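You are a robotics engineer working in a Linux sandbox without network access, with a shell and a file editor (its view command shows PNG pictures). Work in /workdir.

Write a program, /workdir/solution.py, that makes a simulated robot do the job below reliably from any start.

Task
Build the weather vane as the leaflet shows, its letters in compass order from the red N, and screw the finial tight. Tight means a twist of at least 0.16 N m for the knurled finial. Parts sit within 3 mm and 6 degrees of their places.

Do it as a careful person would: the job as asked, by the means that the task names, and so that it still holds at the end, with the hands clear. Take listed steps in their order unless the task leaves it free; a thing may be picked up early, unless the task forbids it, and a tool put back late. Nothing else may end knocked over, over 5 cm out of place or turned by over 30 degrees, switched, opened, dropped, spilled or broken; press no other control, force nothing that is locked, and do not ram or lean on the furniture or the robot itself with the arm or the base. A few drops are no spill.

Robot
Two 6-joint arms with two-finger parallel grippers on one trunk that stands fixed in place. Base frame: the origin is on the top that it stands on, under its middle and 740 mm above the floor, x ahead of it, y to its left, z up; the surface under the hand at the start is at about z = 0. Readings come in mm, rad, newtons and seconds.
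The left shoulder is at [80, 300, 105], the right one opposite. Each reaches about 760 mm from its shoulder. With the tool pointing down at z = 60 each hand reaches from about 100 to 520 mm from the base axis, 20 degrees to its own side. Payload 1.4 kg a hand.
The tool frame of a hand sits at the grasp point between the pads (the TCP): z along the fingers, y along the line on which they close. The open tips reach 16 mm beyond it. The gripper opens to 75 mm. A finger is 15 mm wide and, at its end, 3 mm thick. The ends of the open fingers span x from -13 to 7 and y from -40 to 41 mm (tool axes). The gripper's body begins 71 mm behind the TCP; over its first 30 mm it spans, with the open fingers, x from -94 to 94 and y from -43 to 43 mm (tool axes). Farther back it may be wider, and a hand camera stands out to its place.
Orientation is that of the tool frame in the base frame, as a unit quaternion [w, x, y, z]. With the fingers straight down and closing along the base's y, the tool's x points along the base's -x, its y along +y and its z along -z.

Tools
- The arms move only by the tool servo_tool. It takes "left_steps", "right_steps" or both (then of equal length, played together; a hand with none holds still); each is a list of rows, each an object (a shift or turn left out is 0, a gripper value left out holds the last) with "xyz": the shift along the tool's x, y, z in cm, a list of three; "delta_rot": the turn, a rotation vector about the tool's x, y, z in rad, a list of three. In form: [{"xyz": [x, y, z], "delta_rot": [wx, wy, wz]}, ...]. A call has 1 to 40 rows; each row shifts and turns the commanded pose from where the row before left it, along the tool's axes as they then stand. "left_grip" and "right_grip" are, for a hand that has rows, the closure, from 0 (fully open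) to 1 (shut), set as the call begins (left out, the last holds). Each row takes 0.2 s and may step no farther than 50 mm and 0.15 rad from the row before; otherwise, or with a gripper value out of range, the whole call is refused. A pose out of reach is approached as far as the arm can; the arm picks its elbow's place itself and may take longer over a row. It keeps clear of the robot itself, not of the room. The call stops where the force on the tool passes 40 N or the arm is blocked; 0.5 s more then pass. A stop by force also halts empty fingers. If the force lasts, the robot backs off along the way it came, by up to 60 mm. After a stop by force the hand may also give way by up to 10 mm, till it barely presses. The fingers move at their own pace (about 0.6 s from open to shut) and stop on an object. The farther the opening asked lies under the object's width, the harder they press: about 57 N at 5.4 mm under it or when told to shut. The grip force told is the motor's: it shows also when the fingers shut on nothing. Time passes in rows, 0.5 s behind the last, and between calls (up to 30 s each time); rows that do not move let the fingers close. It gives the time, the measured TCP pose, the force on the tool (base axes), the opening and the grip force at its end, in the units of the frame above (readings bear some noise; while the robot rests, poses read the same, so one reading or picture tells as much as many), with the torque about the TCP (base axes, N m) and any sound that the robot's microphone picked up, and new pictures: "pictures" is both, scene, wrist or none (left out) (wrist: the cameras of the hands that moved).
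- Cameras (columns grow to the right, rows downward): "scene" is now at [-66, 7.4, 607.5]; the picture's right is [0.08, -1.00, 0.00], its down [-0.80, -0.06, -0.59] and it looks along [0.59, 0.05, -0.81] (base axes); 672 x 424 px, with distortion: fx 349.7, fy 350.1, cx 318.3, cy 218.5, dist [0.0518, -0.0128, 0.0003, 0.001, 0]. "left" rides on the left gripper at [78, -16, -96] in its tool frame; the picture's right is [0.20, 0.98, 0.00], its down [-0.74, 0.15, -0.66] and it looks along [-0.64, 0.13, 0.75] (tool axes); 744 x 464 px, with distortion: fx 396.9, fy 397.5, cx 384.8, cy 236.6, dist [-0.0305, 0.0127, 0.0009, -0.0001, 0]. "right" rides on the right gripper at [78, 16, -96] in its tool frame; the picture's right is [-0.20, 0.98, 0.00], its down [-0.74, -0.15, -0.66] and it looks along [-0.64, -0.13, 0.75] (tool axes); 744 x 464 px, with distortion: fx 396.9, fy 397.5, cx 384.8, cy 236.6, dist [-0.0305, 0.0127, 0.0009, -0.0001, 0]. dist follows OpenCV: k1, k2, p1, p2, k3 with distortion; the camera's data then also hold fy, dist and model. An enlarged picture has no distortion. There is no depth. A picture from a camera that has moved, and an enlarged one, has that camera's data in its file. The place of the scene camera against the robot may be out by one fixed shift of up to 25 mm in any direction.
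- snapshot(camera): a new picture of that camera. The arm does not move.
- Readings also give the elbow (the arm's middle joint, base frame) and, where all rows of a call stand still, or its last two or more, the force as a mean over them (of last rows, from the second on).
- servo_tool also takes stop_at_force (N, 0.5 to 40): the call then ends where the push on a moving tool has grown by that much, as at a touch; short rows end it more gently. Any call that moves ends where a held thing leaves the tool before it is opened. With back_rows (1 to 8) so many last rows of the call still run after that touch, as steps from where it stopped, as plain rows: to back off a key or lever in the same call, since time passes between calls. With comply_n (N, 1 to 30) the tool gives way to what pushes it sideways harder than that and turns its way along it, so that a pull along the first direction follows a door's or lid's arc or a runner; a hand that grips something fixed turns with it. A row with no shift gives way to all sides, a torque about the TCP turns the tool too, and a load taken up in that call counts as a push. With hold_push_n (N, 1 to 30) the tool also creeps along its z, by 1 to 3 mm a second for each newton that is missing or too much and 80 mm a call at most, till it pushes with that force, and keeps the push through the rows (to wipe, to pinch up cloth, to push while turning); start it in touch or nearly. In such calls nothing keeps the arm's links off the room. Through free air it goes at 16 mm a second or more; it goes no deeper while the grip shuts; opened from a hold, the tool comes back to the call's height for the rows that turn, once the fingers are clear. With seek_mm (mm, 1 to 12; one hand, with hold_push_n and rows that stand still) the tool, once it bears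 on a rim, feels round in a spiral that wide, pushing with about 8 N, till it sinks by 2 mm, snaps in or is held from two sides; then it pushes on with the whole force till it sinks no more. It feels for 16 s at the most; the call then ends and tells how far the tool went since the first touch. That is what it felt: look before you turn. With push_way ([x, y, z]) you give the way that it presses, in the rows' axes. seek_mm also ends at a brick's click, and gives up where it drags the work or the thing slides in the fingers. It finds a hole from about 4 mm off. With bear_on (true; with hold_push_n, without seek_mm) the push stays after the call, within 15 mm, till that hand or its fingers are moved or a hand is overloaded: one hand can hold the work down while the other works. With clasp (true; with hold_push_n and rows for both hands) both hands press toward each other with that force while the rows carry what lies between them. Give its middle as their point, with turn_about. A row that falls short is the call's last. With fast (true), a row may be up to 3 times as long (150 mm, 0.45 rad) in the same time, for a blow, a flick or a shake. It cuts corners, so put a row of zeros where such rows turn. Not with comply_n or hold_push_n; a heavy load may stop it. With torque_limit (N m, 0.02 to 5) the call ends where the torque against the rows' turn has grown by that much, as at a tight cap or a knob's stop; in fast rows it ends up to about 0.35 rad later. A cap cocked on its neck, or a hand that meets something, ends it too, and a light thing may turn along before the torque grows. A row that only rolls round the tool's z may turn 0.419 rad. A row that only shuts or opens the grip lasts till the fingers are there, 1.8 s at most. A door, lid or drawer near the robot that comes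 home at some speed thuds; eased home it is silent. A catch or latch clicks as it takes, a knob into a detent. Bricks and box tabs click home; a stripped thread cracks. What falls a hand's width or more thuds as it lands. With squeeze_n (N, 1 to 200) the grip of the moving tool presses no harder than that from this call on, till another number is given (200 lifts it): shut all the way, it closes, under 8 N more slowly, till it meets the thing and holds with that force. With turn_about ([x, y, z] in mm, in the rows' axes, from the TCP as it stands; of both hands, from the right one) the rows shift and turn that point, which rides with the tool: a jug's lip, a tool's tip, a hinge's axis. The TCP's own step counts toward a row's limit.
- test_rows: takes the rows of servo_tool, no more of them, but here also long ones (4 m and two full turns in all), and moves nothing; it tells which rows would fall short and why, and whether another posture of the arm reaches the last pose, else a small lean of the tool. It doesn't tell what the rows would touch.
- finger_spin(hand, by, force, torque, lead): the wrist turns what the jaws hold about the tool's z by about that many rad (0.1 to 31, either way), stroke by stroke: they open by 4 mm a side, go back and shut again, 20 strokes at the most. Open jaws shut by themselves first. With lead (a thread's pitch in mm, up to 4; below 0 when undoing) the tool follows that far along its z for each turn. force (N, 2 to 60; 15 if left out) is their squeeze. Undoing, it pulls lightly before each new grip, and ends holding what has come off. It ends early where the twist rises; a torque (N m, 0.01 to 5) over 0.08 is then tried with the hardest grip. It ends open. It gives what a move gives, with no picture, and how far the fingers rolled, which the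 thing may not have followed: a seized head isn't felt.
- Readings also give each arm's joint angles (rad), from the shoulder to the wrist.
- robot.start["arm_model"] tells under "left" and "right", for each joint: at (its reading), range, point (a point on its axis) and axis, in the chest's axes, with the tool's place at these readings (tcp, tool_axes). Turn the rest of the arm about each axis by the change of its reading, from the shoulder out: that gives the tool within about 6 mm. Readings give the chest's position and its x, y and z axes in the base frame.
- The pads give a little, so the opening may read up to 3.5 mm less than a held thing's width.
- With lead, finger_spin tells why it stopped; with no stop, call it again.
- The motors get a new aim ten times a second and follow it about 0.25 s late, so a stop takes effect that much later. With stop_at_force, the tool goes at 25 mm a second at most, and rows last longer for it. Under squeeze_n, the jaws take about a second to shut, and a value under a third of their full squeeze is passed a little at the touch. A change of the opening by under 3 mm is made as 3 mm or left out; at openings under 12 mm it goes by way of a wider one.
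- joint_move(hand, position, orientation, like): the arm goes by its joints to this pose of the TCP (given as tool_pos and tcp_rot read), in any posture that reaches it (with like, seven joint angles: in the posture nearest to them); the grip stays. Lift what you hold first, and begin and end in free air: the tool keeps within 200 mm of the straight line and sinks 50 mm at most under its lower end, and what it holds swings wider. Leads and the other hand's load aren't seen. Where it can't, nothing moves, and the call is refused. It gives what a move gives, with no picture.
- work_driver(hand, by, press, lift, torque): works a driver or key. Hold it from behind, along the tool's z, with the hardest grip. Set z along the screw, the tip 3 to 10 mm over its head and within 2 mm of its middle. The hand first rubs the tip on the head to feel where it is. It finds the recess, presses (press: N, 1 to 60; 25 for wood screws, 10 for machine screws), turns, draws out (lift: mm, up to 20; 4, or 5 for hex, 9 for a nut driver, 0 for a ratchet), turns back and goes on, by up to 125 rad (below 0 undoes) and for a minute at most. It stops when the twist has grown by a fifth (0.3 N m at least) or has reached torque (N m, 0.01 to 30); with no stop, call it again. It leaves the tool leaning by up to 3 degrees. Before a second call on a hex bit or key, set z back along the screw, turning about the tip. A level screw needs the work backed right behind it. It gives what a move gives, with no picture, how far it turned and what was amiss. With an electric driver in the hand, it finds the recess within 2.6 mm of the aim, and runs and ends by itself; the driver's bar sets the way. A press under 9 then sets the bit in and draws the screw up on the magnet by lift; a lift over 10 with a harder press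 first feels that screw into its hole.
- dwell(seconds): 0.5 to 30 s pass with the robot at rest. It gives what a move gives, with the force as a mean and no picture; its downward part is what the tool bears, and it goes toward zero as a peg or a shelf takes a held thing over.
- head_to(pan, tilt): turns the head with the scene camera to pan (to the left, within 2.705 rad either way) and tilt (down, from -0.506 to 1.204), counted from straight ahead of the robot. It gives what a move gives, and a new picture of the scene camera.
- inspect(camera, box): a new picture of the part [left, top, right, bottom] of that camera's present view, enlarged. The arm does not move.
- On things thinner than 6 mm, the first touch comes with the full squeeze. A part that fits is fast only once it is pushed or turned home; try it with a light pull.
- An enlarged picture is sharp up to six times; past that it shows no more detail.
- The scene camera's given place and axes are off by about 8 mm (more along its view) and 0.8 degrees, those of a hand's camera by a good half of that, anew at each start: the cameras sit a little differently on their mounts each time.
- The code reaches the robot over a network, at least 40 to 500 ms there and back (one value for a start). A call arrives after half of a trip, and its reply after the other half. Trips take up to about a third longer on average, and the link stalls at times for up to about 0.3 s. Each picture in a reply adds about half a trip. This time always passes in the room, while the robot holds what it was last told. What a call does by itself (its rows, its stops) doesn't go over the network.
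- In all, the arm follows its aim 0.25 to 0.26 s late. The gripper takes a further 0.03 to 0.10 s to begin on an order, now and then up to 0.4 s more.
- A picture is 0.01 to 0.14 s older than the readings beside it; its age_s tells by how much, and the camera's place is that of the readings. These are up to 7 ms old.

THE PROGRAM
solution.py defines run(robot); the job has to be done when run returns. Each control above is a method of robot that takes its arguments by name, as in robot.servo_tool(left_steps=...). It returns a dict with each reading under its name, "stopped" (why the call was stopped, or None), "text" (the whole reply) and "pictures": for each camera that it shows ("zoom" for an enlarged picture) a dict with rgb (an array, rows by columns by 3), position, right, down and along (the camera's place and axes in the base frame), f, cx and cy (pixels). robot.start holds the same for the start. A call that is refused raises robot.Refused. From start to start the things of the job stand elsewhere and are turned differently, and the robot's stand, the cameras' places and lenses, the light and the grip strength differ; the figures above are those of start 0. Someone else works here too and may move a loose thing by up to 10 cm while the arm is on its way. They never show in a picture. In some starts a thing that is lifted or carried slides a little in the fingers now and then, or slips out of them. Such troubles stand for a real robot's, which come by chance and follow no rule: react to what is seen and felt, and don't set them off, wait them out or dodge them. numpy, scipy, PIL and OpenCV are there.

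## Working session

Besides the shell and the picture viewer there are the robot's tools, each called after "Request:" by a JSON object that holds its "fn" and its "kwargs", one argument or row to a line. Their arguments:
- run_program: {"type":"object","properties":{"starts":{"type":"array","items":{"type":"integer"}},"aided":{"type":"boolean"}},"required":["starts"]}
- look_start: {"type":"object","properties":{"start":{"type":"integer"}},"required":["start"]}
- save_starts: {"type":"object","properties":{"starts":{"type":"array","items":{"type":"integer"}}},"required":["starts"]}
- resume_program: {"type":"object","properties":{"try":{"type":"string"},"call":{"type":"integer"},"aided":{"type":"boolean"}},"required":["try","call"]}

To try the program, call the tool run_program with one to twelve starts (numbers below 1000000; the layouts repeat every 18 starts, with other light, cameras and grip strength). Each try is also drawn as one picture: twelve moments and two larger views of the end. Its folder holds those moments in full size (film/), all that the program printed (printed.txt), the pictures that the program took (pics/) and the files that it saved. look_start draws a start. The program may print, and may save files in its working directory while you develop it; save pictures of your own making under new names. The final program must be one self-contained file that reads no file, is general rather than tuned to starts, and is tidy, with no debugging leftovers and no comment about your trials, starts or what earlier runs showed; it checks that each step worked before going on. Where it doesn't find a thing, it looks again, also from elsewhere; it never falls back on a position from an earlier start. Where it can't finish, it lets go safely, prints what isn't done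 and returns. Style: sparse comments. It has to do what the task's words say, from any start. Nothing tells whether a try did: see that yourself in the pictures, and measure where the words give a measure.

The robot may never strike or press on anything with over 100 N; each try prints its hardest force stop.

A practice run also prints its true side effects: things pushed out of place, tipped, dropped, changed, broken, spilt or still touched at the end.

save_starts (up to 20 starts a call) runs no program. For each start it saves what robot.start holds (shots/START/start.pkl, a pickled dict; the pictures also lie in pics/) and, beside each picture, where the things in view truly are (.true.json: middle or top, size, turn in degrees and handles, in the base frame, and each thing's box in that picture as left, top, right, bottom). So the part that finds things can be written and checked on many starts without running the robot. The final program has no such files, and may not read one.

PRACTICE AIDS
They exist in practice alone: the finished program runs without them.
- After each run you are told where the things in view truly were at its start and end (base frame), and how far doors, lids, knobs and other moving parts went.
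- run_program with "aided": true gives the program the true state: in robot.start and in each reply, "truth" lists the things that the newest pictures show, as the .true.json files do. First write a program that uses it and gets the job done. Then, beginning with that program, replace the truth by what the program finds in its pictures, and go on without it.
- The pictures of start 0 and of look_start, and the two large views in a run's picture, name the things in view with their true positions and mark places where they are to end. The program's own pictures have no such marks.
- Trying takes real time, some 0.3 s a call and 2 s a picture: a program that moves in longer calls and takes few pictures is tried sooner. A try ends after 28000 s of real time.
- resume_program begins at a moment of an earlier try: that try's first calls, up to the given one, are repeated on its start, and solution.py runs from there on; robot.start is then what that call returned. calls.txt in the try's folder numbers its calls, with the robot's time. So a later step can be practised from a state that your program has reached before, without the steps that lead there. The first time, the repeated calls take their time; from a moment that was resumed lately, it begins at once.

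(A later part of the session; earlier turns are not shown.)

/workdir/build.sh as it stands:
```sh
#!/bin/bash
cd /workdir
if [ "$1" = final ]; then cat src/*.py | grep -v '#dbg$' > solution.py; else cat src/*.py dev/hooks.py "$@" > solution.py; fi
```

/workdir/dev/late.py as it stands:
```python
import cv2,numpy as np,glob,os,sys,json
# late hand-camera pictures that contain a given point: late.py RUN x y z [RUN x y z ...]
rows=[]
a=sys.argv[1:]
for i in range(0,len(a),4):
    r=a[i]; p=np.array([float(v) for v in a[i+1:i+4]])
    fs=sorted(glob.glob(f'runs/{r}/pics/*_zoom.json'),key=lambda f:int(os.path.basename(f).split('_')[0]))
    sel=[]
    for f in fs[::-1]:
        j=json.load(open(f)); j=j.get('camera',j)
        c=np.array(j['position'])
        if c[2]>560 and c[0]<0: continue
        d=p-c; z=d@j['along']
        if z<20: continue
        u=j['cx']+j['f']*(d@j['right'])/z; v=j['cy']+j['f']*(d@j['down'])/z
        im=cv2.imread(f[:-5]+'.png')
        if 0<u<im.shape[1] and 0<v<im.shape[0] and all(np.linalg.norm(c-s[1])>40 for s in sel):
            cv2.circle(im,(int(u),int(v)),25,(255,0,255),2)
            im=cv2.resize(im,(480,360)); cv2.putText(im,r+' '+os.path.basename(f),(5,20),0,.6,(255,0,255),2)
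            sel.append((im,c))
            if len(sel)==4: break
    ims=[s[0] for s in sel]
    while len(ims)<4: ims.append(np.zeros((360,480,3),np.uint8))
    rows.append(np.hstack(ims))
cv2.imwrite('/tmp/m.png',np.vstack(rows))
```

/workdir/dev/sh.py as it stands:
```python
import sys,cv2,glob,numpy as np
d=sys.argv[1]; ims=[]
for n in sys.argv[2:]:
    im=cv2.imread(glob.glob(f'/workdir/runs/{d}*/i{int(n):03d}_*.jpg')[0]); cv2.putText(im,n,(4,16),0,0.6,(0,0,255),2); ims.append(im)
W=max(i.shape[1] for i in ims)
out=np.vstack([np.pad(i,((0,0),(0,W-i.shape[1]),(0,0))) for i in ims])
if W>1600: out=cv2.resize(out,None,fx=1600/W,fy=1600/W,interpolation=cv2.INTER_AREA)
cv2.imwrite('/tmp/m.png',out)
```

Request:
{"fn": "resume_program", "kwargs": {
  "try": "045_start82",
  "call": 158
}}

```text
start 82: the program ran to its end; ended at 407 s after 74 calls; force stops 0; side effects: none; picture: runs/047_start82/film.png
truly, at the start (base frame, mm): weather vane foot middle [195.0, 18.0, 126.0], turned 118.0 degrees; long sleeve middle [349.0, 51.0, 25.0], turned -91.0 degrees; four-way hub middle [142.0, 181.0, 11.0], turned -23.0 degrees; north letter middle [362.0, 229.0, 44.0], turned 98.0 degrees; east letter middle [235.0, 210.0, 44.0], turned 99.0 degrees; south letter middle [425.0, 238.0, 44.0], turned 99.0 degrees; west letter middle [298.0, 219.0, 44.0], turned 99.0 degrees; long sleeve middle [489.0, -141.0, 25.0], turned 58.0 degrees; three-way hub middle [394.0, -478.0, 11.0], turned -72.0 degrees; wind cup middle [187.0, -233.0, 9.0], turned -120.0 degrees; wind cup middle [345.0, -69.0, 9.0], turned 150.0 degrees; wind cup middle [470.0, -88.0, 9.0], turned -59.0 degrees; brass sleeve middle [314.0, -15.0, 20.0], turned -158.0 degrees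; copper fish pointer middle [625.0, -311.0, 23.0], turned 3.0 degrees; knurled finial middle [181.0, -146.0, 14.0], turned 112.0 degrees; wind cup rack middle [473.0, -294.0, 22.0], turned -101.0 degrees
truly, at the end (base frame, mm): weather vane foot middle [195.0, 18.0, 126.0], turned 118.0 degrees; long sleeve middle [349.0, 51.0, 25.0], turned -91.0 degrees; four-way hub middle [195.0, 18.0, 91.0], turned -104.0 degrees; north letter middle [362.0, 229.0, 44.0], turned 98.0 degrees; east letter middle [235.0, 210.0, 44.0], turned 99.0 degrees; south letter middle [425.0, 238.0, 44.0], turned 99.0 degrees; west letter middle [298.0, 219.0, 44.0], turned 99.0 degrees; long sleeve middle [195.0, 18.0, 55.0], turned 134.0 degrees; wind cup middle [187.0, -233.0, 9.0], turned -120.0 degrees; wind cup middle [345.0, -69.0, 9.0], turned 150.0 degrees; wind cup middle [470.0, -88.0, 9.0], turned -59.0 degrees; brass sleeve middle [314.0, -15.0, 20.0], turned -158.0 degrees; copper fish pointer middle [625.0, -311.0, 23.0], turned 3.0 degrees; letter rack middle [333.0, 205.0, 16.0], turned 99.0 degrees; wind cup rack middle [473.0, -294.0, 22.0], turned -101.0 degrees
```

```bash
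cd /workdir; r=$(ls -d runs/* | tail -1); echo $r; grep -vE " (measure|review|CHECKPOINT|turn) " $r/log.txt | cut -c1-150 | tail -24
```

```text
runs/047_start82
0s c158 i0 post left 1 5.53
7s c161 i0 locate left 0.74 1 1 [3.52 0.38]
14s c166 i2 locate right 0.69 6 5 [1.93 0.22]
23s c174 i6 pick miss [-1.12 -0.05 -0.23]
25s c176 i6 width 14.3 [1.12 1.33 -0.04]
30s c179 i7 DELIVER slide 3.43 0 0
30s c179 i7 post left 3 2.79
38s c182 i7 locate right 0.65 6 6 [4.88 0.35]
42s c184 i8 plant foot (0.89) 670.9 [-0.13 -0.1] -0
47s c187 i10 off [2.81 -1.03 7.03] [-0.01 -1.82 0.69]
53s c191 i11 off [2.07 -0.38 2.8] [-0.36 -0.47 -0.13]
59s c195 i12 off [0.22 2.02 4.44] [0.05 -0.33 -0.62]
66s c199 i13 off [0.39 0.01 4.81] [0.01 0.06 -0.04]
72s c203 i14 off [-0.09 0.15 -8.38] [0.03 0.02 -0.05]
78s c207 i15 off [0.34 -0.03 -18] [0.26 -0.37 -0.17]
85s c211 i16 off [-0.25 -0.41 -36] [-0.07 0.88 0.28]
92s c215 i17 off [-0.14 -0.09 -79.7] [0.04 0.4 -0.05]
101s c219 i18 off [0.43 -0.46 -128] [0.01 0.45 -0.23]
110s c223 i21 off [-0.53 0.18 -160.2] [0.6 3.31 -0.34]
110s c223 i21 STALL 11.8 -1.2
120s c227 i22 off [0.46 0.45 -171.5] [-0.33 -1.28 -0.23]
122s c228 i22 back (5.68 5.32 4.57 4.54 3.92 3.67 2.96)
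126s c232 i23 seated four-way hub 0.89 [0.43 0.43 -0.41] [0.25 0.05 -0.4]
126s c232 i23 END (long four) 405.1
```

```bash
cd /workdir && ./build.sh && wc -l solution.py && python3 -c "import solution" && df -h . | tail -1 && ls runs | tail -5
```

```text
3215 solution.py
/dev/vda        252G   20G   62G  24% /
045_start84
045_start87
045_start88
046_start103
047_start82
```

Request:
{"fn": "run_program", "kwargs": {
  "starts": [105,121,86,89,90,92]
}}

```text
start 105: the program ran to its end; ended at 2562 s after 1926 calls; force stops 0; side effects: none; picture: runs/048_start105/film.png
truly, at the start (base frame, mm): weather vane foot middle [547.0, -86.0, 126.0], turned 84.0 degrees; long sleeve middle [369.0, 394.0, 25.0], turned -108.0 degrees; four-way hub middle [350.0, -142.0, 11.0], turned -143.0 degrees; north letter middle [432.0, 245.0, 44.0], turned 97.0 degrees; east letter middle [305.0, 230.0, 44.0], turned 97.0 degrees; south letter middle [496.0, 252.0, 44.0], turned 97.0 degrees; west letter middle [369.0, 237.0, 44.0], turned 97.0 degrees; long sleeve middle [183.0, -67.0, 25.0], turned -102.0 degrees; three-way hub middle [613.0, -288.0, 11.0], turned -61.0 degrees; wind cup middle [185.0, -322.0, 11.0], turned -135.0 degrees; wind cup middle [498.0, -421.0, 9.0], turned -10.0 degrees; wind cup middle [436.0, -306.0, 21.0], turned 120.0 degrees; brass sleeve middle [286.0, 70.0, 20.0], turned 117.0 degrees; copper fish pointer middle [364.0, -83.0, 23.0], turned -127.0 degrees; knurled finial middle [363.0, 74.0, 14.0], turned 50.0 degrees; wind cup rack middle [348.0, -286.0, 22.0], turned -89.0 degrees
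truly, at the end (base frame, mm): weather vane foot middle [547.0, -86.0, 126.0], turned 84.0 degrees; long sleeve middle [547.0, -86.0, 127.0], turned -90.0 degrees; four-way hub middle [547.0, -87.0, 91.0], turned 58.0 degrees; north letter middle [579.0, -35.0, 114.0], turned 58.0 degrees; east letter middle [599.0, -118.0, 114.0], turned -32.0 degrees; south letter middle [516.0, -138.0, 114.0], turned -122.0 degrees; west letter middle [495.0, -55.0, 114.0], turned 148.0 degrees; long sleeve middle [547.0, -86.0, 55.0], turned -70.0 degrees; three-way hub middle [548.0, -82.0, 163.0], turned 80.0 degrees; wind cup middle [587.0, -126.0, 178.0], turned -40.0 degrees; wind cup middle [492.0, -100.0, 178.0], turned -160.0 degrees; wind cup middle [563.0, -31.0, 178.0], turned 80.0 degrees; brass sleeve middle [547.0, -87.0, 194.0], turned 52.0 degrees; copper fish pointer middle [553.0, -89.0, 227.0], turned 154.0 degrees; knurled finial middle [547.0, -86.0, 263.0], turned 175.0 degrees
The weather vane is built and its finial is tight.

start 121: the program ran to its end; ended at 2823 s after 1794 calls; force stops 0; side effects: none; picture: runs/048_start121/film.png
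truly, at the start (base frame, mm): weather vane foot middle [305.0, 104.0, 126.0], turned 108.0 degrees; long sleeve middle [421.0, 115.0, 25.0], turned -39.0 degrees; four-way hub middle [147.0, 38.0, 11.0], turned 10.0 degrees; north letter middle [341.0, 309.0, 44.0], turned 77.0 degrees; east letter middle [216.0, 337.0, 44.0], turned 77.0 degrees; south letter middle [403.0, 294.0, 44.0], turned 77.0 degrees; west letter middle [279.0, 323.0, 44.0], turned 77.0 degrees; three-way hub middle [228.0, -394.0, 11.0], turned 180.0 degrees; wind cup middle [205.0, -152.0, 9.0], turned 26.0 degrees; wind cup middle [200.0, -275.0, 11.0], turned -33.0 degrees; wind cup middle [339.0, -349.0, 9.0], turned -13.0 degrees; brass sleeve middle [512.0, -89.0, 20.0], turned 6.0 degrees; copper fish pointer middle [401.0, -219.0, 26.0], turned 90.0 degrees; knurled finial middle [529.0, 62.0, 14.0], turned -40.0 degrees; letter rack middle [305.0, 297.0, 16.0], turned 77.0 degrees; wind cup rack middle [331.0, -220.0, 22.0], turned -89.0 degrees
truly, at the end (base frame, mm): weather vane foot middle [309.0, 122.0, 126.0], turned 103.0 degrees; long sleeve middle [308.0, 122.0, 55.0], turned -105.0 degrees; four-way hub middle [309.0, 121.0, 91.0], turned 151.0 degrees; north letter middle [279.0, 69.0, 114.0], turned -119.0 degrees; east letter middle [256.0, 151.0, 114.0], turned 151.0 degrees; south letter middle [338.0, 174.0, 114.0], turned 61.0 degrees; west letter middle [361.0, 92.0, 114.0], turned -29.0 degrees; long sleeve middle [309.0, 121.0, 127.0], turned -49.0 degrees; three-way hub middle [311.0, 119.0, 163.0], turned -48.0 degrees; wind cup middle [343.0, 77.0, 178.0], turned -48.0 degrees; wind cup middle [252.0, 116.0, 178.0], turned -168.0 degrees; wind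 cup middle [332.0, 174.0, 178.0], turned 72.0 degrees; brass sleeve middle [309.0, 122.0, 194.0], turned 89.0 degrees; copper fish pointer middle [314.0, 117.0, 227.0], turned 134.0 degrees; knurled finial middle [309.0, 122.0, 263.0], turned -90.0 degrees
The weather vane is built and its finial is tight.

start 86: the program ran to its end; ended at 2364 s after 1667 calls; force stops 0; side effects: none; picture: runs/048_start86/film.png
truly, at the start (base frame, mm): weather vane foot middle [250.0, -113.0, 126.0], turned 75.0 degrees; long sleeve middle [185.0, -229.0, 25.0], turned -18.0 degrees; four-way hub middle [386.0, -111.0, 11.0], turned 17.0 degrees; north letter middle [309.0, 190.0, 44.0], turned 71.0 degrees; east letter middle [188.0, 230.0, 44.0], turned 72.0 degrees; south letter middle [370.0, 169.0, 44.0], turned 72.0 degrees; west letter middle [248.0, 210.0, 44.0], turned 72.0 degrees; long sleeve middle [318.0, 62.0, 25.0], turned -63.0 degrees; three-way hub middle [525.0, -169.0, 11.0], turned 36.0 degrees; wind cup middle [204.0, -371.0, 9.0], turned 155.0 degrees; wind cup middle [537.0, -502.0, 9.0], turned -34.0 degrees; wind cup middle [610.0, -298.0, 9.0], turned 34.0 degrees; brass sleeve middle [370.0, -185.0, 20.0], turned 174.0 degrees; copper fish pointer middle [326.0, -491.0, 16.0], turned 179.0 degrees; knurled finial middle [395.0, -29.0, 14.0], turned -162.0 degrees; wind cup rack middle [395.0, -390.0, 22.0], turned -90.0 degrees
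truly, at the end (base frame, mm): weather vane foot middle [251.0, -112.0, 126.0], turned 75.0 degrees; long sleeve middle [250.0, -113.0, 127.0], turned -17.0 degrees; four-way hub middle [250.0, -113.0, 91.0], turned -129.0 degrees; north letter middle [203.0, -75.0, 114.0], turned 141.0 degrees; east letter middle [288.0, -66.0, 114.0], turned 51.0 degrees; south letter middle [297.0, -151.0, 114.0], turned -39.0 degrees; west letter middle [212.0, -160.0, 114.0], turned -129.0 degrees; three-way hub middle [253.0, -110.0, 163.0], turned 40.0 degrees; wind cup middle [255.0, -169.0, 178.0], turned -80.0 degrees; wind cup middle [297.0, -80.0, 178.0], turned 40.0 degrees; wind cup middle [199.0, -88.0, 178.0], turned 160.0 degrees; brass sleeve middle [250.0, -113.0, 194.0], turned -94.0 degrees; copper fish pointer middle [244.0, -109.0, 227.0], turned -32.0 degrees; knurled finial middle [251.0, -112.0, 263.0], turned -119.0 degrees
The weather vane is built and its finial is tight.

start 89: the program ran to its end; ended at 2747 s after 1856 calls; force stops 0; side effects: none; picture: runs/048_start89/film.png
truly, at the start (base frame, mm): weather vane foot middle [242.0, -8.0, 126.0], turned -97.0 degrees; long sleeve middle [474.0, 109.0, 25.0], turned 74.0 degrees; four-way hub middle [501.0, 26.0, 11.0], turned 83.0 degrees; north letter middle [436.0, 312.0, 44.0], turned 95.0 degrees; east letter middle [308.0, 302.0, 44.0], turned 95.0 degrees; south letter middle [500.0, 317.0, 44.0], turned 95.0 degrees; west letter middle [372.0, 307.0, 44.0], turned 95.0 degrees; long sleeve middle [214.0, 313.0, 25.0], turned -30.0 degrees; three-way hub middle [598.0, -325.0, 11.0], turned 150.0 degrees; wind cup middle [500.0, -174.0, 9.0], turned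 111.0 degrees; wind cup middle [256.0, -232.0, 12.0], turned 71.0 degrees; wind cup middle [449.0, -385.0, 9.0], turned -166.0 degrees; brass sleeve middle [230.0, -143.0, 20.0], turned 8.0 degrees; copper fish pointer middle [610.0, -250.0, 14.0], turned 116.0 degrees; knurled finial middle [398.0, 2.0, 14.0], turned 147.0 degrees; letter rack middle [406.0, 290.0, 16.0], turned 95.0 degrees
truly, at the end (base frame, mm): weather vane foot middle [242.0, -8.0, 126.0], turned -97.0 degrees; long sleeve middle [242.0, -8.0, 55.0], turned 38.0 degrees; four-way hub middle [242.0, -8.0, 91.0], turned -73.0 degrees; north letter middle [300.0, 10.0, 114.0], turned 17.0 degrees; east letter middle [260.0, -66.0, 114.0], turned -73.0 degrees; south letter middle [184.0, -25.0, 114.0], turned -163.0 degrees; west letter middle [225.0, 50.0, 114.0], turned 107.0 degrees; long sleeve middle [242.0, -8.0, 127.0], turned -47.0 degrees; three-way hub middle [238.0, -9.0, 163.0], turned -150.0 degrees; wind cup middle [190.0, -31.0, 178.0], turned -150.0 degrees; wind cup middle [288.0, -40.0, 178.0], turned -30.0 degrees; wind cup middle [247.0, 49.0, 178.0], turned 90.0 degrees; brass sleeve middle [242.0, -8.0, 194.0], turned 109.0 degrees; copper fish pointer middle [247.0, -3.0, 227.0], turned -139.0 degrees; knurled finial middle [242.0, -8.0, 263.0], turned -103.0 degrees
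The weather vane is built and its finial is tight.

start 90: the program ran to its end; ended at 2578 s after 1428 calls; force stops 0; side effects: none; picture: runs/048_start90/film.png
truly, at the start (base frame, mm): weather vane foot middle [394.0, 93.0, 126.0], turned 110.0 degrees; long sleeve middle [373.0, 213.0, 25.0], turned 117.0 degrees; four-way hub middle [595.0, 72.0, 11.0], turned 19.0 degrees; north letter middle [393.0, 380.0, 44.0], turned 67.0 degrees; south letter middle [452.0, 356.0, 44.0], turned 67.0 degrees; west letter middle [334.0, 405.0, 44.0], turned 67.0 degrees; long sleeve middle [152.0, 165.0, 25.0], turned -125.0 degrees; three-way hub middle [186.0, 92.0, 11.0], turned -77.0 degrees; wind cup middle [329.0, -304.0, 9.0], turned -79.0 degrees; wind cup middle [266.0, -49.0, 9.0], turned -25.0 degrees; wind cup middle [476.0, -160.0, 29.0], turned -133.0 degrees; brass sleeve middle [518.0, 103.0, 20.0], turned -14.0 degrees; copper fish pointer middle [524.0, -289.0, 16.0], turned 171.0 degrees; knurled finial middle [109.0, -124.0, 14.0], turned 162.0 degrees; letter rack middle [356.0, 375.0, 16.0], turned 67.0 degrees; wind cup rack middle [446.0, -174.0, 22.0], turned -83.0 degrees
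truly, at the end (base frame, mm): weather vane foot middle [394.0, 93.0, 126.0], turned 109.0 degrees; long sleeve middle [393.0, 93.0, 55.0], turned 50.0 degrees; four-way hub middle [394.0, 93.0, 91.0], turned 153.0 degrees; north letter middle [365.0, 39.0, 114.0], turned -117.0 degrees; east letter middle [340.0, 121.0, 114.0], turned 153.0 degrees; south letter middle [422.0, 146.0, 114.0], turned 63.0 degrees; west letter middle [447.0, 65.0, 114.0], turned -27.0 degrees; long sleeve middle [394.0, 92.0, 127.0], turned 162.0 degrees; three-way hub middle [390.0, 91.0, 163.0], turned -158.0 degrees; wind cup middle [339.0, 76.0, 178.0], turned -158.0 degrees; wind cup middle [435.0, 54.0, 178.0], turned -38.0 degrees; wind cup middle [406.0, 148.0, 178.0], turned 82.0 degrees; brass sleeve middle [394.0, 93.0, 194.0], turned 19.0 degrees; copper fish pointer middle [387.0, 94.0, 227.0], turned -11.0 degrees; knurled finial middle [394.0, 93.0, 263.0], turned -70.0 degrees; amber gift box middle [180.0, -950.0, 11.0], turned -10.0 degrees
The weather vane is built and its finial is tight.

start 92: the program ran to its end; ended at 2282 s after 1479 calls; force stops 0; side effects: none; picture: runs/048_start92/film.png
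truly, at the start (base frame, mm): weather vane foot middle [220.0, 79.0, 126.0], turned 122.0 degrees; long sleeve middle [249.0, -65.0, 25.0], turned 91.0 degrees; four-way hub middle [562.0, 59.0, 11.0], turned 18.0 degrees; north letter middle [371.0, 322.0, 44.0], turned 89.0 degrees; east letter middle [243.0, 324.0, 44.0], turned 89.0 degrees; south letter middle [435.0, 321.0, 44.0], turned 89.0 degrees; west letter middle [307.0, 323.0, 44.0], turned 89.0 degrees; long sleeve middle [410.0, 140.0, 25.0], turned -177.0 degrees; three-way hub middle [231.0, -359.0, 11.0], turned -49.0 degrees; wind cup middle [243.0, -160.0, 9.0], turned 57.0 degrees; wind cup middle [407.0, -31.0, 9.0], turned -142.0 degrees; wind cup middle [360.0, -206.0, 29.0], turned -99.0 degrees; brass sleeve middle [325.0, -49.0, 20.0], turned 81.0 degrees; copper fish pointer middle [525.0, -214.0, 16.0], turned 73.0 degrees; knurled finial middle [376.0, 183.0, 14.0], turned 3.0 degrees; letter rack middle [338.0, 303.0, 16.0], turned 89.0 degrees
truly, at the end (base frame, mm): weather vane foot middle [219.0, 79.0, 126.0], turned 121.0 degrees; long sleeve middle [220.0, 79.0, 127.0], turned 122.0 degrees; four-way hub middle [220.0, 79.0, 91.0], turned -113.0 degrees; north letter middle [164.0, 103.0, 114.0], turned 157.0 degrees; east letter middle [243.0, 135.0, 114.0], turned 67.0 degrees; south letter middle [276.0, 56.0, 114.0], turned -23.0 degrees; west letter middle [196.0, 23.0, 114.0], turned -113.0 degrees; long sleeve middle [219.0, 79.0, 55.0], turned -119.0 degrees; three-way hub middle [219.0, 83.0, 163.0], turned 98.0 degrees; wind cup middle [217.0, 136.0, 178.0], turned 98.0 degrees; wind cup middle [270.0, 53.0, 178.0], turned -22.0 degrees; wind cup middle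 [171.0, 48.0, 178.0], turned -142.0 degrees; brass sleeve middle [220.0, 79.0, 194.0], turned -10.0 degrees; copper fish pointer middle [221.0, 72.0, 227.0], turned 103.0 degrees; knurled finial middle [219.0, 79.0, 263.0], turned 175.0 degrees
The weather vane is built and its finial is tight.
```

```bash
cd /workdir && for r in runs/048*; do echo == $r; grep -E " (TROUBLE|STOP|END|RESYNC) |SHOVE|refused" $r/log.txt | grep -v "torque grew" | cut -c1-170; grep -c "held thing left" $r/calls.txt; done; python3 dev/late.py 048_start86 250 -113 55
```

```text
== runs/048_start105
344s c138 i37 TROUBLE the long sleeve binds on its way down
1087s c568 i240 TROUBLE the south letter is not where it was
2246s c1301 i529 TROUBLE the wind cup binds on its way down
2383s c1390 i550 TROUBLE the wind cup binds on its way down
3396s c1926 i707 END None 2557.8
0
== runs/048_start121
965s c478 i191 RESYNC right [32.2 38.1 5.2 -86 13.7 12.8] [0.69 -0.18 2.28 0.1 -0.63 -0.45]
981s c483 i194 RESYNC right [12.4 53.8 -14.7 -113.3 69.2 -4.35] [0.84 -0.21 2.35 -0.05 -0.46 -0.25]
981s c484 i194 TROUBLE the right arm has met something
1127s c570 i236 PLAN west letter left SHOVE 44.2 [-47 0 0] [409.7 154.6 5.12]
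1162s c589 i242 PLAN west letter right SHOVE 44 [33.8 19.5 0] [413.7 121.5 5.39]
1199s c611 i249 PLAN west letter left SHOVE 37.6 [-0 -39 0] [421.1 155.1 5.62]
1233s c631 i255 PLAN west letter right SHOVE 46.8 [33.8 19.5 0] [411.4 120 4.45]
1277s c656 i263 PLAN west letter right SHOVE 44.7 [0 39 0] [405.9 130 5.06]
1303s c672 i268 PLAN west letter left SHOVE 45.2 [-19.5 -33.8 0] [398.8 150 4.77]
1341s c697 i276 PLAN west letter right SHOVE 44.1 [33.8 19.5 0] [418.6 119.2 5.86]
1375s c719 i283 TROUBLE no hand gets at the west letter
3379s c1794 i688 END None 2817.8
0
== runs/048_start86
1108s c596 i286 RESYNC right [-71.4 12.9 39.2 24.1 -72.1 -133.8] [-0.21 -0.43 2.39 1.41 -0.65 -1.76]
1109s c597 i286 TROUBLE the right arm has met something
1912s c1119 i462 TROUBLE the brass sleeve went down beside its place
2163s c1269 i519 TROUBLE the fish pointer is not seen on the vane
2208s c1304 i529 STOP stopped in row 9 (left hand): the held thing left the tool; the commanded pose is now the measured one [-1.39 0.42 0.85 1.22 -0.87 -0.82] [-0.53 0.3
2209s c1305 i529 TROUBLE the left arm did not get where it was sent: stopped in row 9 (left hand): the held thing left the tool; the commanded pose is now the measured on
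2251s c1340 i536 STOP stopped in row 6 (left hand): the held thing left the tool; the commanded pose is now the measured one [-0.12 0.34 1.63 0.98 0 -0.32] [-0.12 0.37 1.
2251s c1341 i536 TROUBLE the left arm did not get where it was sent: stopped in row 6 (left hand): the held thing left the tool; the commanded pose is now the measured on
3093s c1667 i610 END None 2359.1
0
== runs/048_start89
1360s c736 i304 TROUBLE the fingers missed the wind cup
1424s c772 i321 TROUBLE the wind cup is not where it was
1483s c815 i337 TROUBLE the fingers missed the wind cup
1544s c855 i350 TROUBLE the fingers missed the wind cup
1635s c902 i370 TROUBLE the wind cup is not where it was
1700s c945 i388 TROUBLE the fingers missed the wind cup
1765s c981 i402 TROUBLE the wind cup is not where it was
1838s c1029 i424 TROUBLE the fingers missed the wind cup
2171s c1201 i532 TROUBLE the wind cup is not seen on the vane
3418s c1856 i732 END None 2742.2
0
== runs/048_start90
870s c395 i135 TROUBLE the east letter lies otherwise than was thought
1718s c837 i287 TROUBLE the three-way hub lies otherwise than was thought
3078s c1428 i457 END None 2567.3
0
== runs/048_start92
197s c61 i15 TROUBLE the wind cup is not where it was seen
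256s c87 i20 TROUBLE the wind cup is not where it was seen
383s c169 i57 TROUBLE the right hand seems too far from its readings
2814s c1479 i550 END None 2276.7
0
```

View /tmp/m.png

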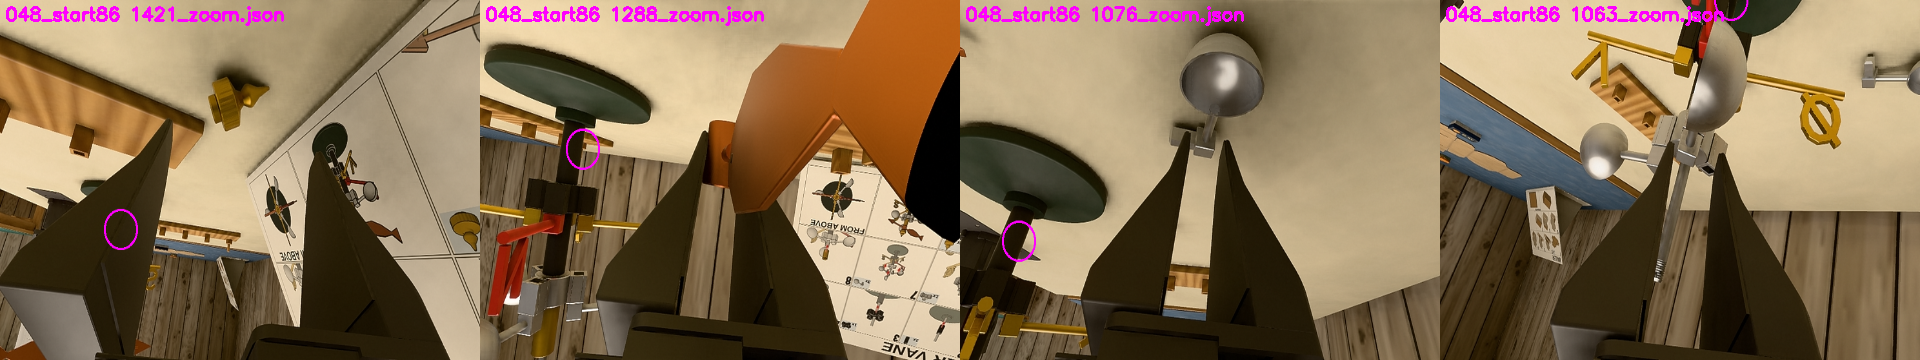

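```bash
cd /workdir && cat dev/rg.sh; W=220 dev/rg.sh 048_start121 900 1000 | tail -60
```

```text
#!/bin/bash
# rg.sh RUN from to [omit]: log lines by image index
awk -v a=$2 -v b=$3 '{n=substr($3,2)+0} n>=a && n<=b' /workdir/runs/$1*/log.txt | grep -v -E " (${4:-review|CHECKPOINT}) " | cut -d' ' -f2- | cut -c1-${W:-220}
```

```bash
cd /workdir && W=220 dev/rg.sh 048_start86 1060 1125 | tail -40; sed -n 590,600p runs/048_start86/calls.txt | cut -c1-260
```

```text
590 817.2 s inspect
591 825.0 s servo_tool
592 825.8 s joint_move
593 825.9 s inspect
594 826.3 s inspect
595 826.4 s inspect
596 831.9 s servo_tool
597 832.7 s joint_move
598 839.6 s servo_tool
599 840.4 s joint_move
600 848.6 s servo_tool
```

```bash
cd /workdir && W=260 dev/rg.sh 048_start121 180 200 | tail -60; sed -n 470,490p runs/048_start121/calls.txt | cut -c1-260
```

```text
c446 i180 back (4.75 5.11 2.57 2.39 -0.09 3.66 1.07)
c449 i180 measure ((west l (0.25/374 0.03/324))) ([-1.39 -2.59 -1.51 0.35] [-5.42 -3.48 -2.24 1.96])
c452 i181 locate left 0.6 12 9 [1.44 0.37]
c452 i182 examine west letter (-0.03 0.76 0.76 0.38 0.38 0.35 0.29) [16.2 64.1] [424.6 129 5.12] [-0.05 -1 -0.02]
c452 i183 PLAN east letter left peg 13.5 6 0 -105
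c457 i183 locate left 0.6 11 7 [2.54 0.58]
c459 i184 locate left 0.61 11 9 [2.35 0.51]
c461 i185 turn four-way hub 1.05 476 -135.2
c461 i185 measure ((north  (0.92/120 0.81/244)) (four-w (0.67/363 0.82/203)) (foot (0.84/654 0.89/365)) (south  (0.73/391 0.69/110))) ([-1.02 -0.23 -0.18 0.15] [0.01 0.06 -0.09 0.36] [-0.14 0.17 0.54 0.57] [0.15 0.13 0 0] [-0.23 0.14 -0.16 1.73])
c461 i186 measure ((north  (0.92/120 0.81/244)) (four-w (0.67/363 0.82/203)) (foot (0.84/654 0.89/365)) (south  (0.73/391 0.69/110))) ([-1.02 -0.23 -0.18 0.15] [0.01 0.06 -0.09 0.36] [-0.14 0.17 0.53 0.57] [0.15 0.13 0 0] [-0.23 0.14 -0.16 1.73])
c464 i187 measure ((north  (0.93/71 0.80/250)) (four-w (0.71/320 0.85/176)) (foot (0.82/484 0.97/140)) (south  (0.84/142 0.79/78))) ([-1.55 0.61 0.35 0.26] [0.05 -0.15 0.16 0.38] [0.12 0.32 0.24 0.25] [-0.21 -0.25 0 0] [0.01 0.04 0.09 0.2])
c464 i188 pick miss [0.49 -0.67 -2.54]
c467 i188 back (4.34 4.21 3.79 2.55 3.55 3.13 2.98)
c469 i188 locate left 0.62 13 8 [3.68 0.41]
c471 i189 turn four-way hub 3.35 474.7 -101.9
c471 i189 measure ((four-w (0.68/375 0.67/267)) (foot (0.83/712 0.78/367)) (north  (0.79/245 0.83/220)) (south  (0.81/456 0.45/81))) ([0.43 0.33 0.25 0.25] [0.61 0.22 0.22 0.79] [0.19 0.25 0 0] [0.04 0.01 -0.18 2.45] [-0.03 0.38 0.29 2.22])
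c471 i190 swept -70 [0.07 -0.06 -65.9] 0.74
c471 i190 PLAN east letter left peg 11.9 6 0 -45
c477 i190 locate right 0.58 9 6 [2.18 0.5]
c478 i191 RESYNC right [32.2 38.1 5.2 -86 13.7 12.8] [0.69 -0.18 2.28 0.1 -0.63 -0.45]
c480 i191 locate right 0.59 9 5 [1.11 0.17]
c482 i192 turn four-way hub -10.4 475.7 -97.4
c482 i192 measure ((south  (0.46/425 0.51/100)) (four-w (0.59/378 0.53/240)) (foot (0.85/702 0.96/117)) (north  (0.67/425 0.44/104))) ([0.3 1.6 -0.28 0.1] [0.37 0.16 -0.09 3.35] [0.12 0.05 0.09 2.61] [0.09 0.04 -0 0] [-0.08 0.24 0.17 3.55])
c482 i193 measure ((south  (0.45/428 0.50/101)) (four-w (0.59/378 0.56/240)) (foot (0.85/702 0.96/117)) (north  (0.68/425 0.44/107))) ([0.31 1.58 -0.26 0.09] [0.38 0.18 -0.06 3.32] [0.17 0.03 -0.03 2.48] [0.1 0.05 -0 0] [-0.08 0.29 0.2 3.34])
c483 i194 RESYNC right [12.4 53.8 -14.7 -113.3 69.2 -4.35] [0.84 -0.21 2.35 -0.05 -0.46 -0.25]
c484 i194 TROUBLE the right arm has met something
c484 i194 back (-0.36 -1.03 -5.6 -1.55 -5.65 -4.2 -5.7)
c500 i194 turn four-way hub -17.3 360.7 -128.4
c501 i194 plant cup rack (0.82) 1165.5 [0.28 -0.06] -0.03
c502 i194 plant letter rack (0.87) 1226.9 [0.05 0.02] -0.07
c502 i195 PLAN east letter left peg 9.79 6 0 0
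c502 i195 post right 40 1.79
c505 i195 locate right 0.58 10 7 [0.79 0.18]
c507 i196 turn four-way hub 1.15 864.4 -30.7
c507 i196 measure ((four-w (0.71/361 0.82/331)) (foot (0.90/464 0.81/254)) (long s (0.73/50 0.72/123))) ([0.26 1.02 0.04 0.19] [0.28 0.08 -0.12 0.23] [0.25 -0.02 0 0])
c510 i197 locate left 0.72 3 1 [1.9 0.79]
c512 i198 measure ((east l (0.78/229 0.78/307))) ([-0.48 -0.18 0.13 0.27] [-1.34 -1.21 2.35 0.9])
c515 i199 measure ((east l (0.89/110 0.76/379))) ([0 -0.83 -0.47 0.74] [-0.02 -0.24 -0.31 0.45])
c515 i200 pick miss [0.15 -0.63 1.63]
c517 i200 width 4.9 [0.22 0.14 -0.41]
c521 i200 measure ((letter (0.84/578 0.97/353))) ([1.08 1.55 -2.29 0.97] [0.47 1.91 -2.33 0.34])
470 708.8 s inspect
471 709.0 s inspect
472 722.6 s servo_tool
473 723.5 s servo_tool
474 724.3 s joint_move
475 732.4 s servo_tool
476 733.1 s joint_move
477 733.3 s inspect
478 736.9 s servo_tool
479 737.7 s joint_move
480 737.8 s inspect
481 739.3 s inspect
482 739.5 s inspect
483 746.1 s servo_tool
484 746.9 s joint_move
485 748.8 s servo_tool
486 757.0 s servo_tool
487 757.9 s joint_move
488 758.0 s inspect
489 758.1 s inspect
490 758.3 s inspect
```

```bash
cd /workdir && W=260 dev/rg.sh 048_start86 278 290 | tail -40
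```

```text
c565 i278 off [-1.37 0.44 13.6] [1.01 -2.5 1.52]
c569 i278 measure ((east l (0.82/137 0.80/101 0.84/89)) (four-w (0.74/330 0.88/233 0.90/241)) (foot (0.92/357 1.00/352 0.95/162)) (long s (0.82/41 0.98/12 0.77/8))) ([-1.62 -0.88 0.06 0.24] [0.02 -0.3 -0.08 0.15] [-0.44 -0.03 -0.31 1.34] [0.11 0 0 0] [-0.12 -0
c569 i279 off [-1.01 0.24 5.12] [-0.51 -0.78 -0.45]
c573 i279 measure ((east l (0.77/131 0.78/101 0.86/86)) (four-w (0.74/330 0.89/250 0.91/264)) (foot (0.94/366 0.99/340 0.99/165)) (long s (0.81/41 0.99/15 0.87/12))) ([-0.08 -0.1 -0.08 0.1] [-0.08 -0.14 0.04 0.07] [-0.47 -0.01 -0.33 1.3] [-0.04 0 0 0] [0.05 0.
c573 i280 off [-0.36 0.5 3.08] [0.12 0.38 0.13]
c577 i280 measure ((east l (0.88/115 0.73/97 0.84/73)) (four-w (0.76/323 0.89/275 0.89/259)) (foot (0.92/358 0.99/349 0.95/184)) (long s (0.81/41 0.91/17 0.94/32))) ([-0.15 0.13 0.12 0.14] [-0.05 0.29 0.16 0.18] [-0.49 -0.01 -0.18 1.3] [-0.01 -0.04 0 0] [0.07 
c577 i281 off [-0.37 -0.47 -5.76] [0.16 0.78 0.07]
c581 i281 measure ((east l (0.82/104 0.82/93 0.77/58)) (four-w (0.77/293 0.89/272 0.87/255)) (foot (0.90/356 1.00/329 0.93/209)) (long s (0.87/43 1.00/16 0.89/49))) ([1.33 0.89 0.27 0.21] [-0.02 0.09 0.32 0.06] [-0.08 0.3 0.07 1.93] [-0.02 0.03 0 0] [-0.46 -0.
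c581 i282 off [0.53 -0.4 -15.6] [0.02 -0.87 0.43]
c585 i282 measure ((east l (0.78/73 0.87/76 0.88/39)) (four-w (0.75/305 0.90/288 0.91/250)) (foot (0.91/360 0.99/331 0.89/207)) (long s (0.88/41 0.99/17 0.87/49))) ([-0.81 -0.33 -0.29 0.37] [0.07 0.03 -0.15 0.1] [-0.51 -0.15 -0.07 1.31] [-0.02 -0.02 0 0] [-0.2
c585 i283 off [0.06 -0.32 -18.5] [0.23 0.56 0.43]
c586 i283 back (5.14 4.84 4.29 4.55 3.4 3.66 3.35)
c590 i283 turn four-way hub 1.15 1287.5 -79.1
c590 i283 measure ((east l (0.74/225 0.82/358 0.64/236)) (four-w (0.77/267 0.83/295 0.91/139)) (foot (0.89/306 0.96/351 0.96/158))) ([0.24 -0.6 1.16 0.7] [0.86 0.03 0.48 0.37] [0.1 0.05 -0.05 0.39] [-0.48 -0.12 -0.22 1.05] [0.25 0.06 0 0])
c590 i284 seated east letter 0.75 [0.05 -0.1 -0.05] [0.27 0.11 0.27]
c590 i284 PLAN long sleeve right slide 13.2 18 27.6 0
c590 i284 post left 19 2.05
c593 i284 locate left 0.67 2 1 [7.39 1.31]
c595 i285 measure ((foot (0.90/261 0.89/240)) (long s (0.00/0 0.00/0))) ([-0.3 1.21 -0.27 0.51] [0.06 -0.06 0 0])
c596 i286 RESYNC right [-71.4 12.9 39.2 24.1 -72.1 -133.8] [-0.21 -0.43 2.39 1.41 -0.65 -1.76]
c597 i286 TROUBLE the right arm has met something
c614 i286 turn four-way hub 1.05 484.8 -203.2
c615 i286 plant cup rack (0.83) 1233.9 [0.09 -0.05] 0.04
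c616 i286 plant letter rack (0.92) 1268.1 [-0.04 -0.02] 0.02
c619 i287 locate right 0.75 10 7 [1.44 0.43]
c619 i288 examine brass sleeve (0.82 0.82 0.82 0.82 0.38 0.39 0.38 0.82 0.82 0.82 0.26 0.26 0.26) [0.1 68.1] [371.2 -185.7 0.1] [0 -0 1]
c619 i289 PLAN long sleeve right lay 9.67 18 0 0
c622 i289 locate right 0.59 8 7 [1.95 1.2]
c624 i290 measure ((long s (0.94/131 0.96/147))) ([-0.48 0.43 -1.55 0.47] [-0.15 0.13 0.27 0.29])
```

```bash
cd /workdir && ls runs/048_start121/i19[0-5]* && python3 dev/sh.py 048_start121 189 190 191 192 193 194; grep -n "def \|^class " src/f_rig.py | head -80
```

```text
runs/048_start121/i190_locate.jpg
runs/048_start121/i191_locate.jpg
runs/048_start121/i192_measure.jpg
runs/048_start121/i193_measure.jpg
runs/048_start121/i194_review.jpg
runs/048_start121/i195_locate.jpg
5:class Trouble(Exception):
9:class Stopped(Trouble):
21:def camera_pose(picture):
26:def frame_along(a, b):
32:class Arm:
35:    def __init__(self, rig, hand):
48:    def other(self):
51:    def update(self):
66:    def error(self, q):
76:    def plausible(self):
81:    def learn(self):
88:    def calibrate(self, fixes):
90:        def slopes(q):
100:    def as_read(self, q):
103:    def margin(self, Q):
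106:    def orders(self, path, speed):
127:    def rows(self, orders):
140:    def send(self, orders, **options):
159:    def follow(self, path, speed=160.0, learn=0.0, **options):
177:    def line(self, *poses):
183:    def come(self, T, way_in, speed=45.0):
190:    def go_on(self, T):
194:    def shake_to(self, T, force):
202:    def sync(self, order):
215:    def take(self, part, T, width):
218:    def shut_past(self, width):
221:    def shyness(self, T):
228:    def load(self):
231:    def balls(self, Q=None):
235:    def jaws(self, opening, squeeze=200.0):
238:    def grip(self, opening, squeeze=200.0):
242:class Rig:
245:    def __init__(self, robot):
253:    def call(self, tool, **arguments):
261:    def turn_head(self, pan, tilt):
264:    def frame_of(self, camera):
267:    def pixels(self, camera, P):
274:    def size(self, camera):
277:    def enlarge(self, camera, middle, half):
288:    def look(self, camera, P, spare):
```

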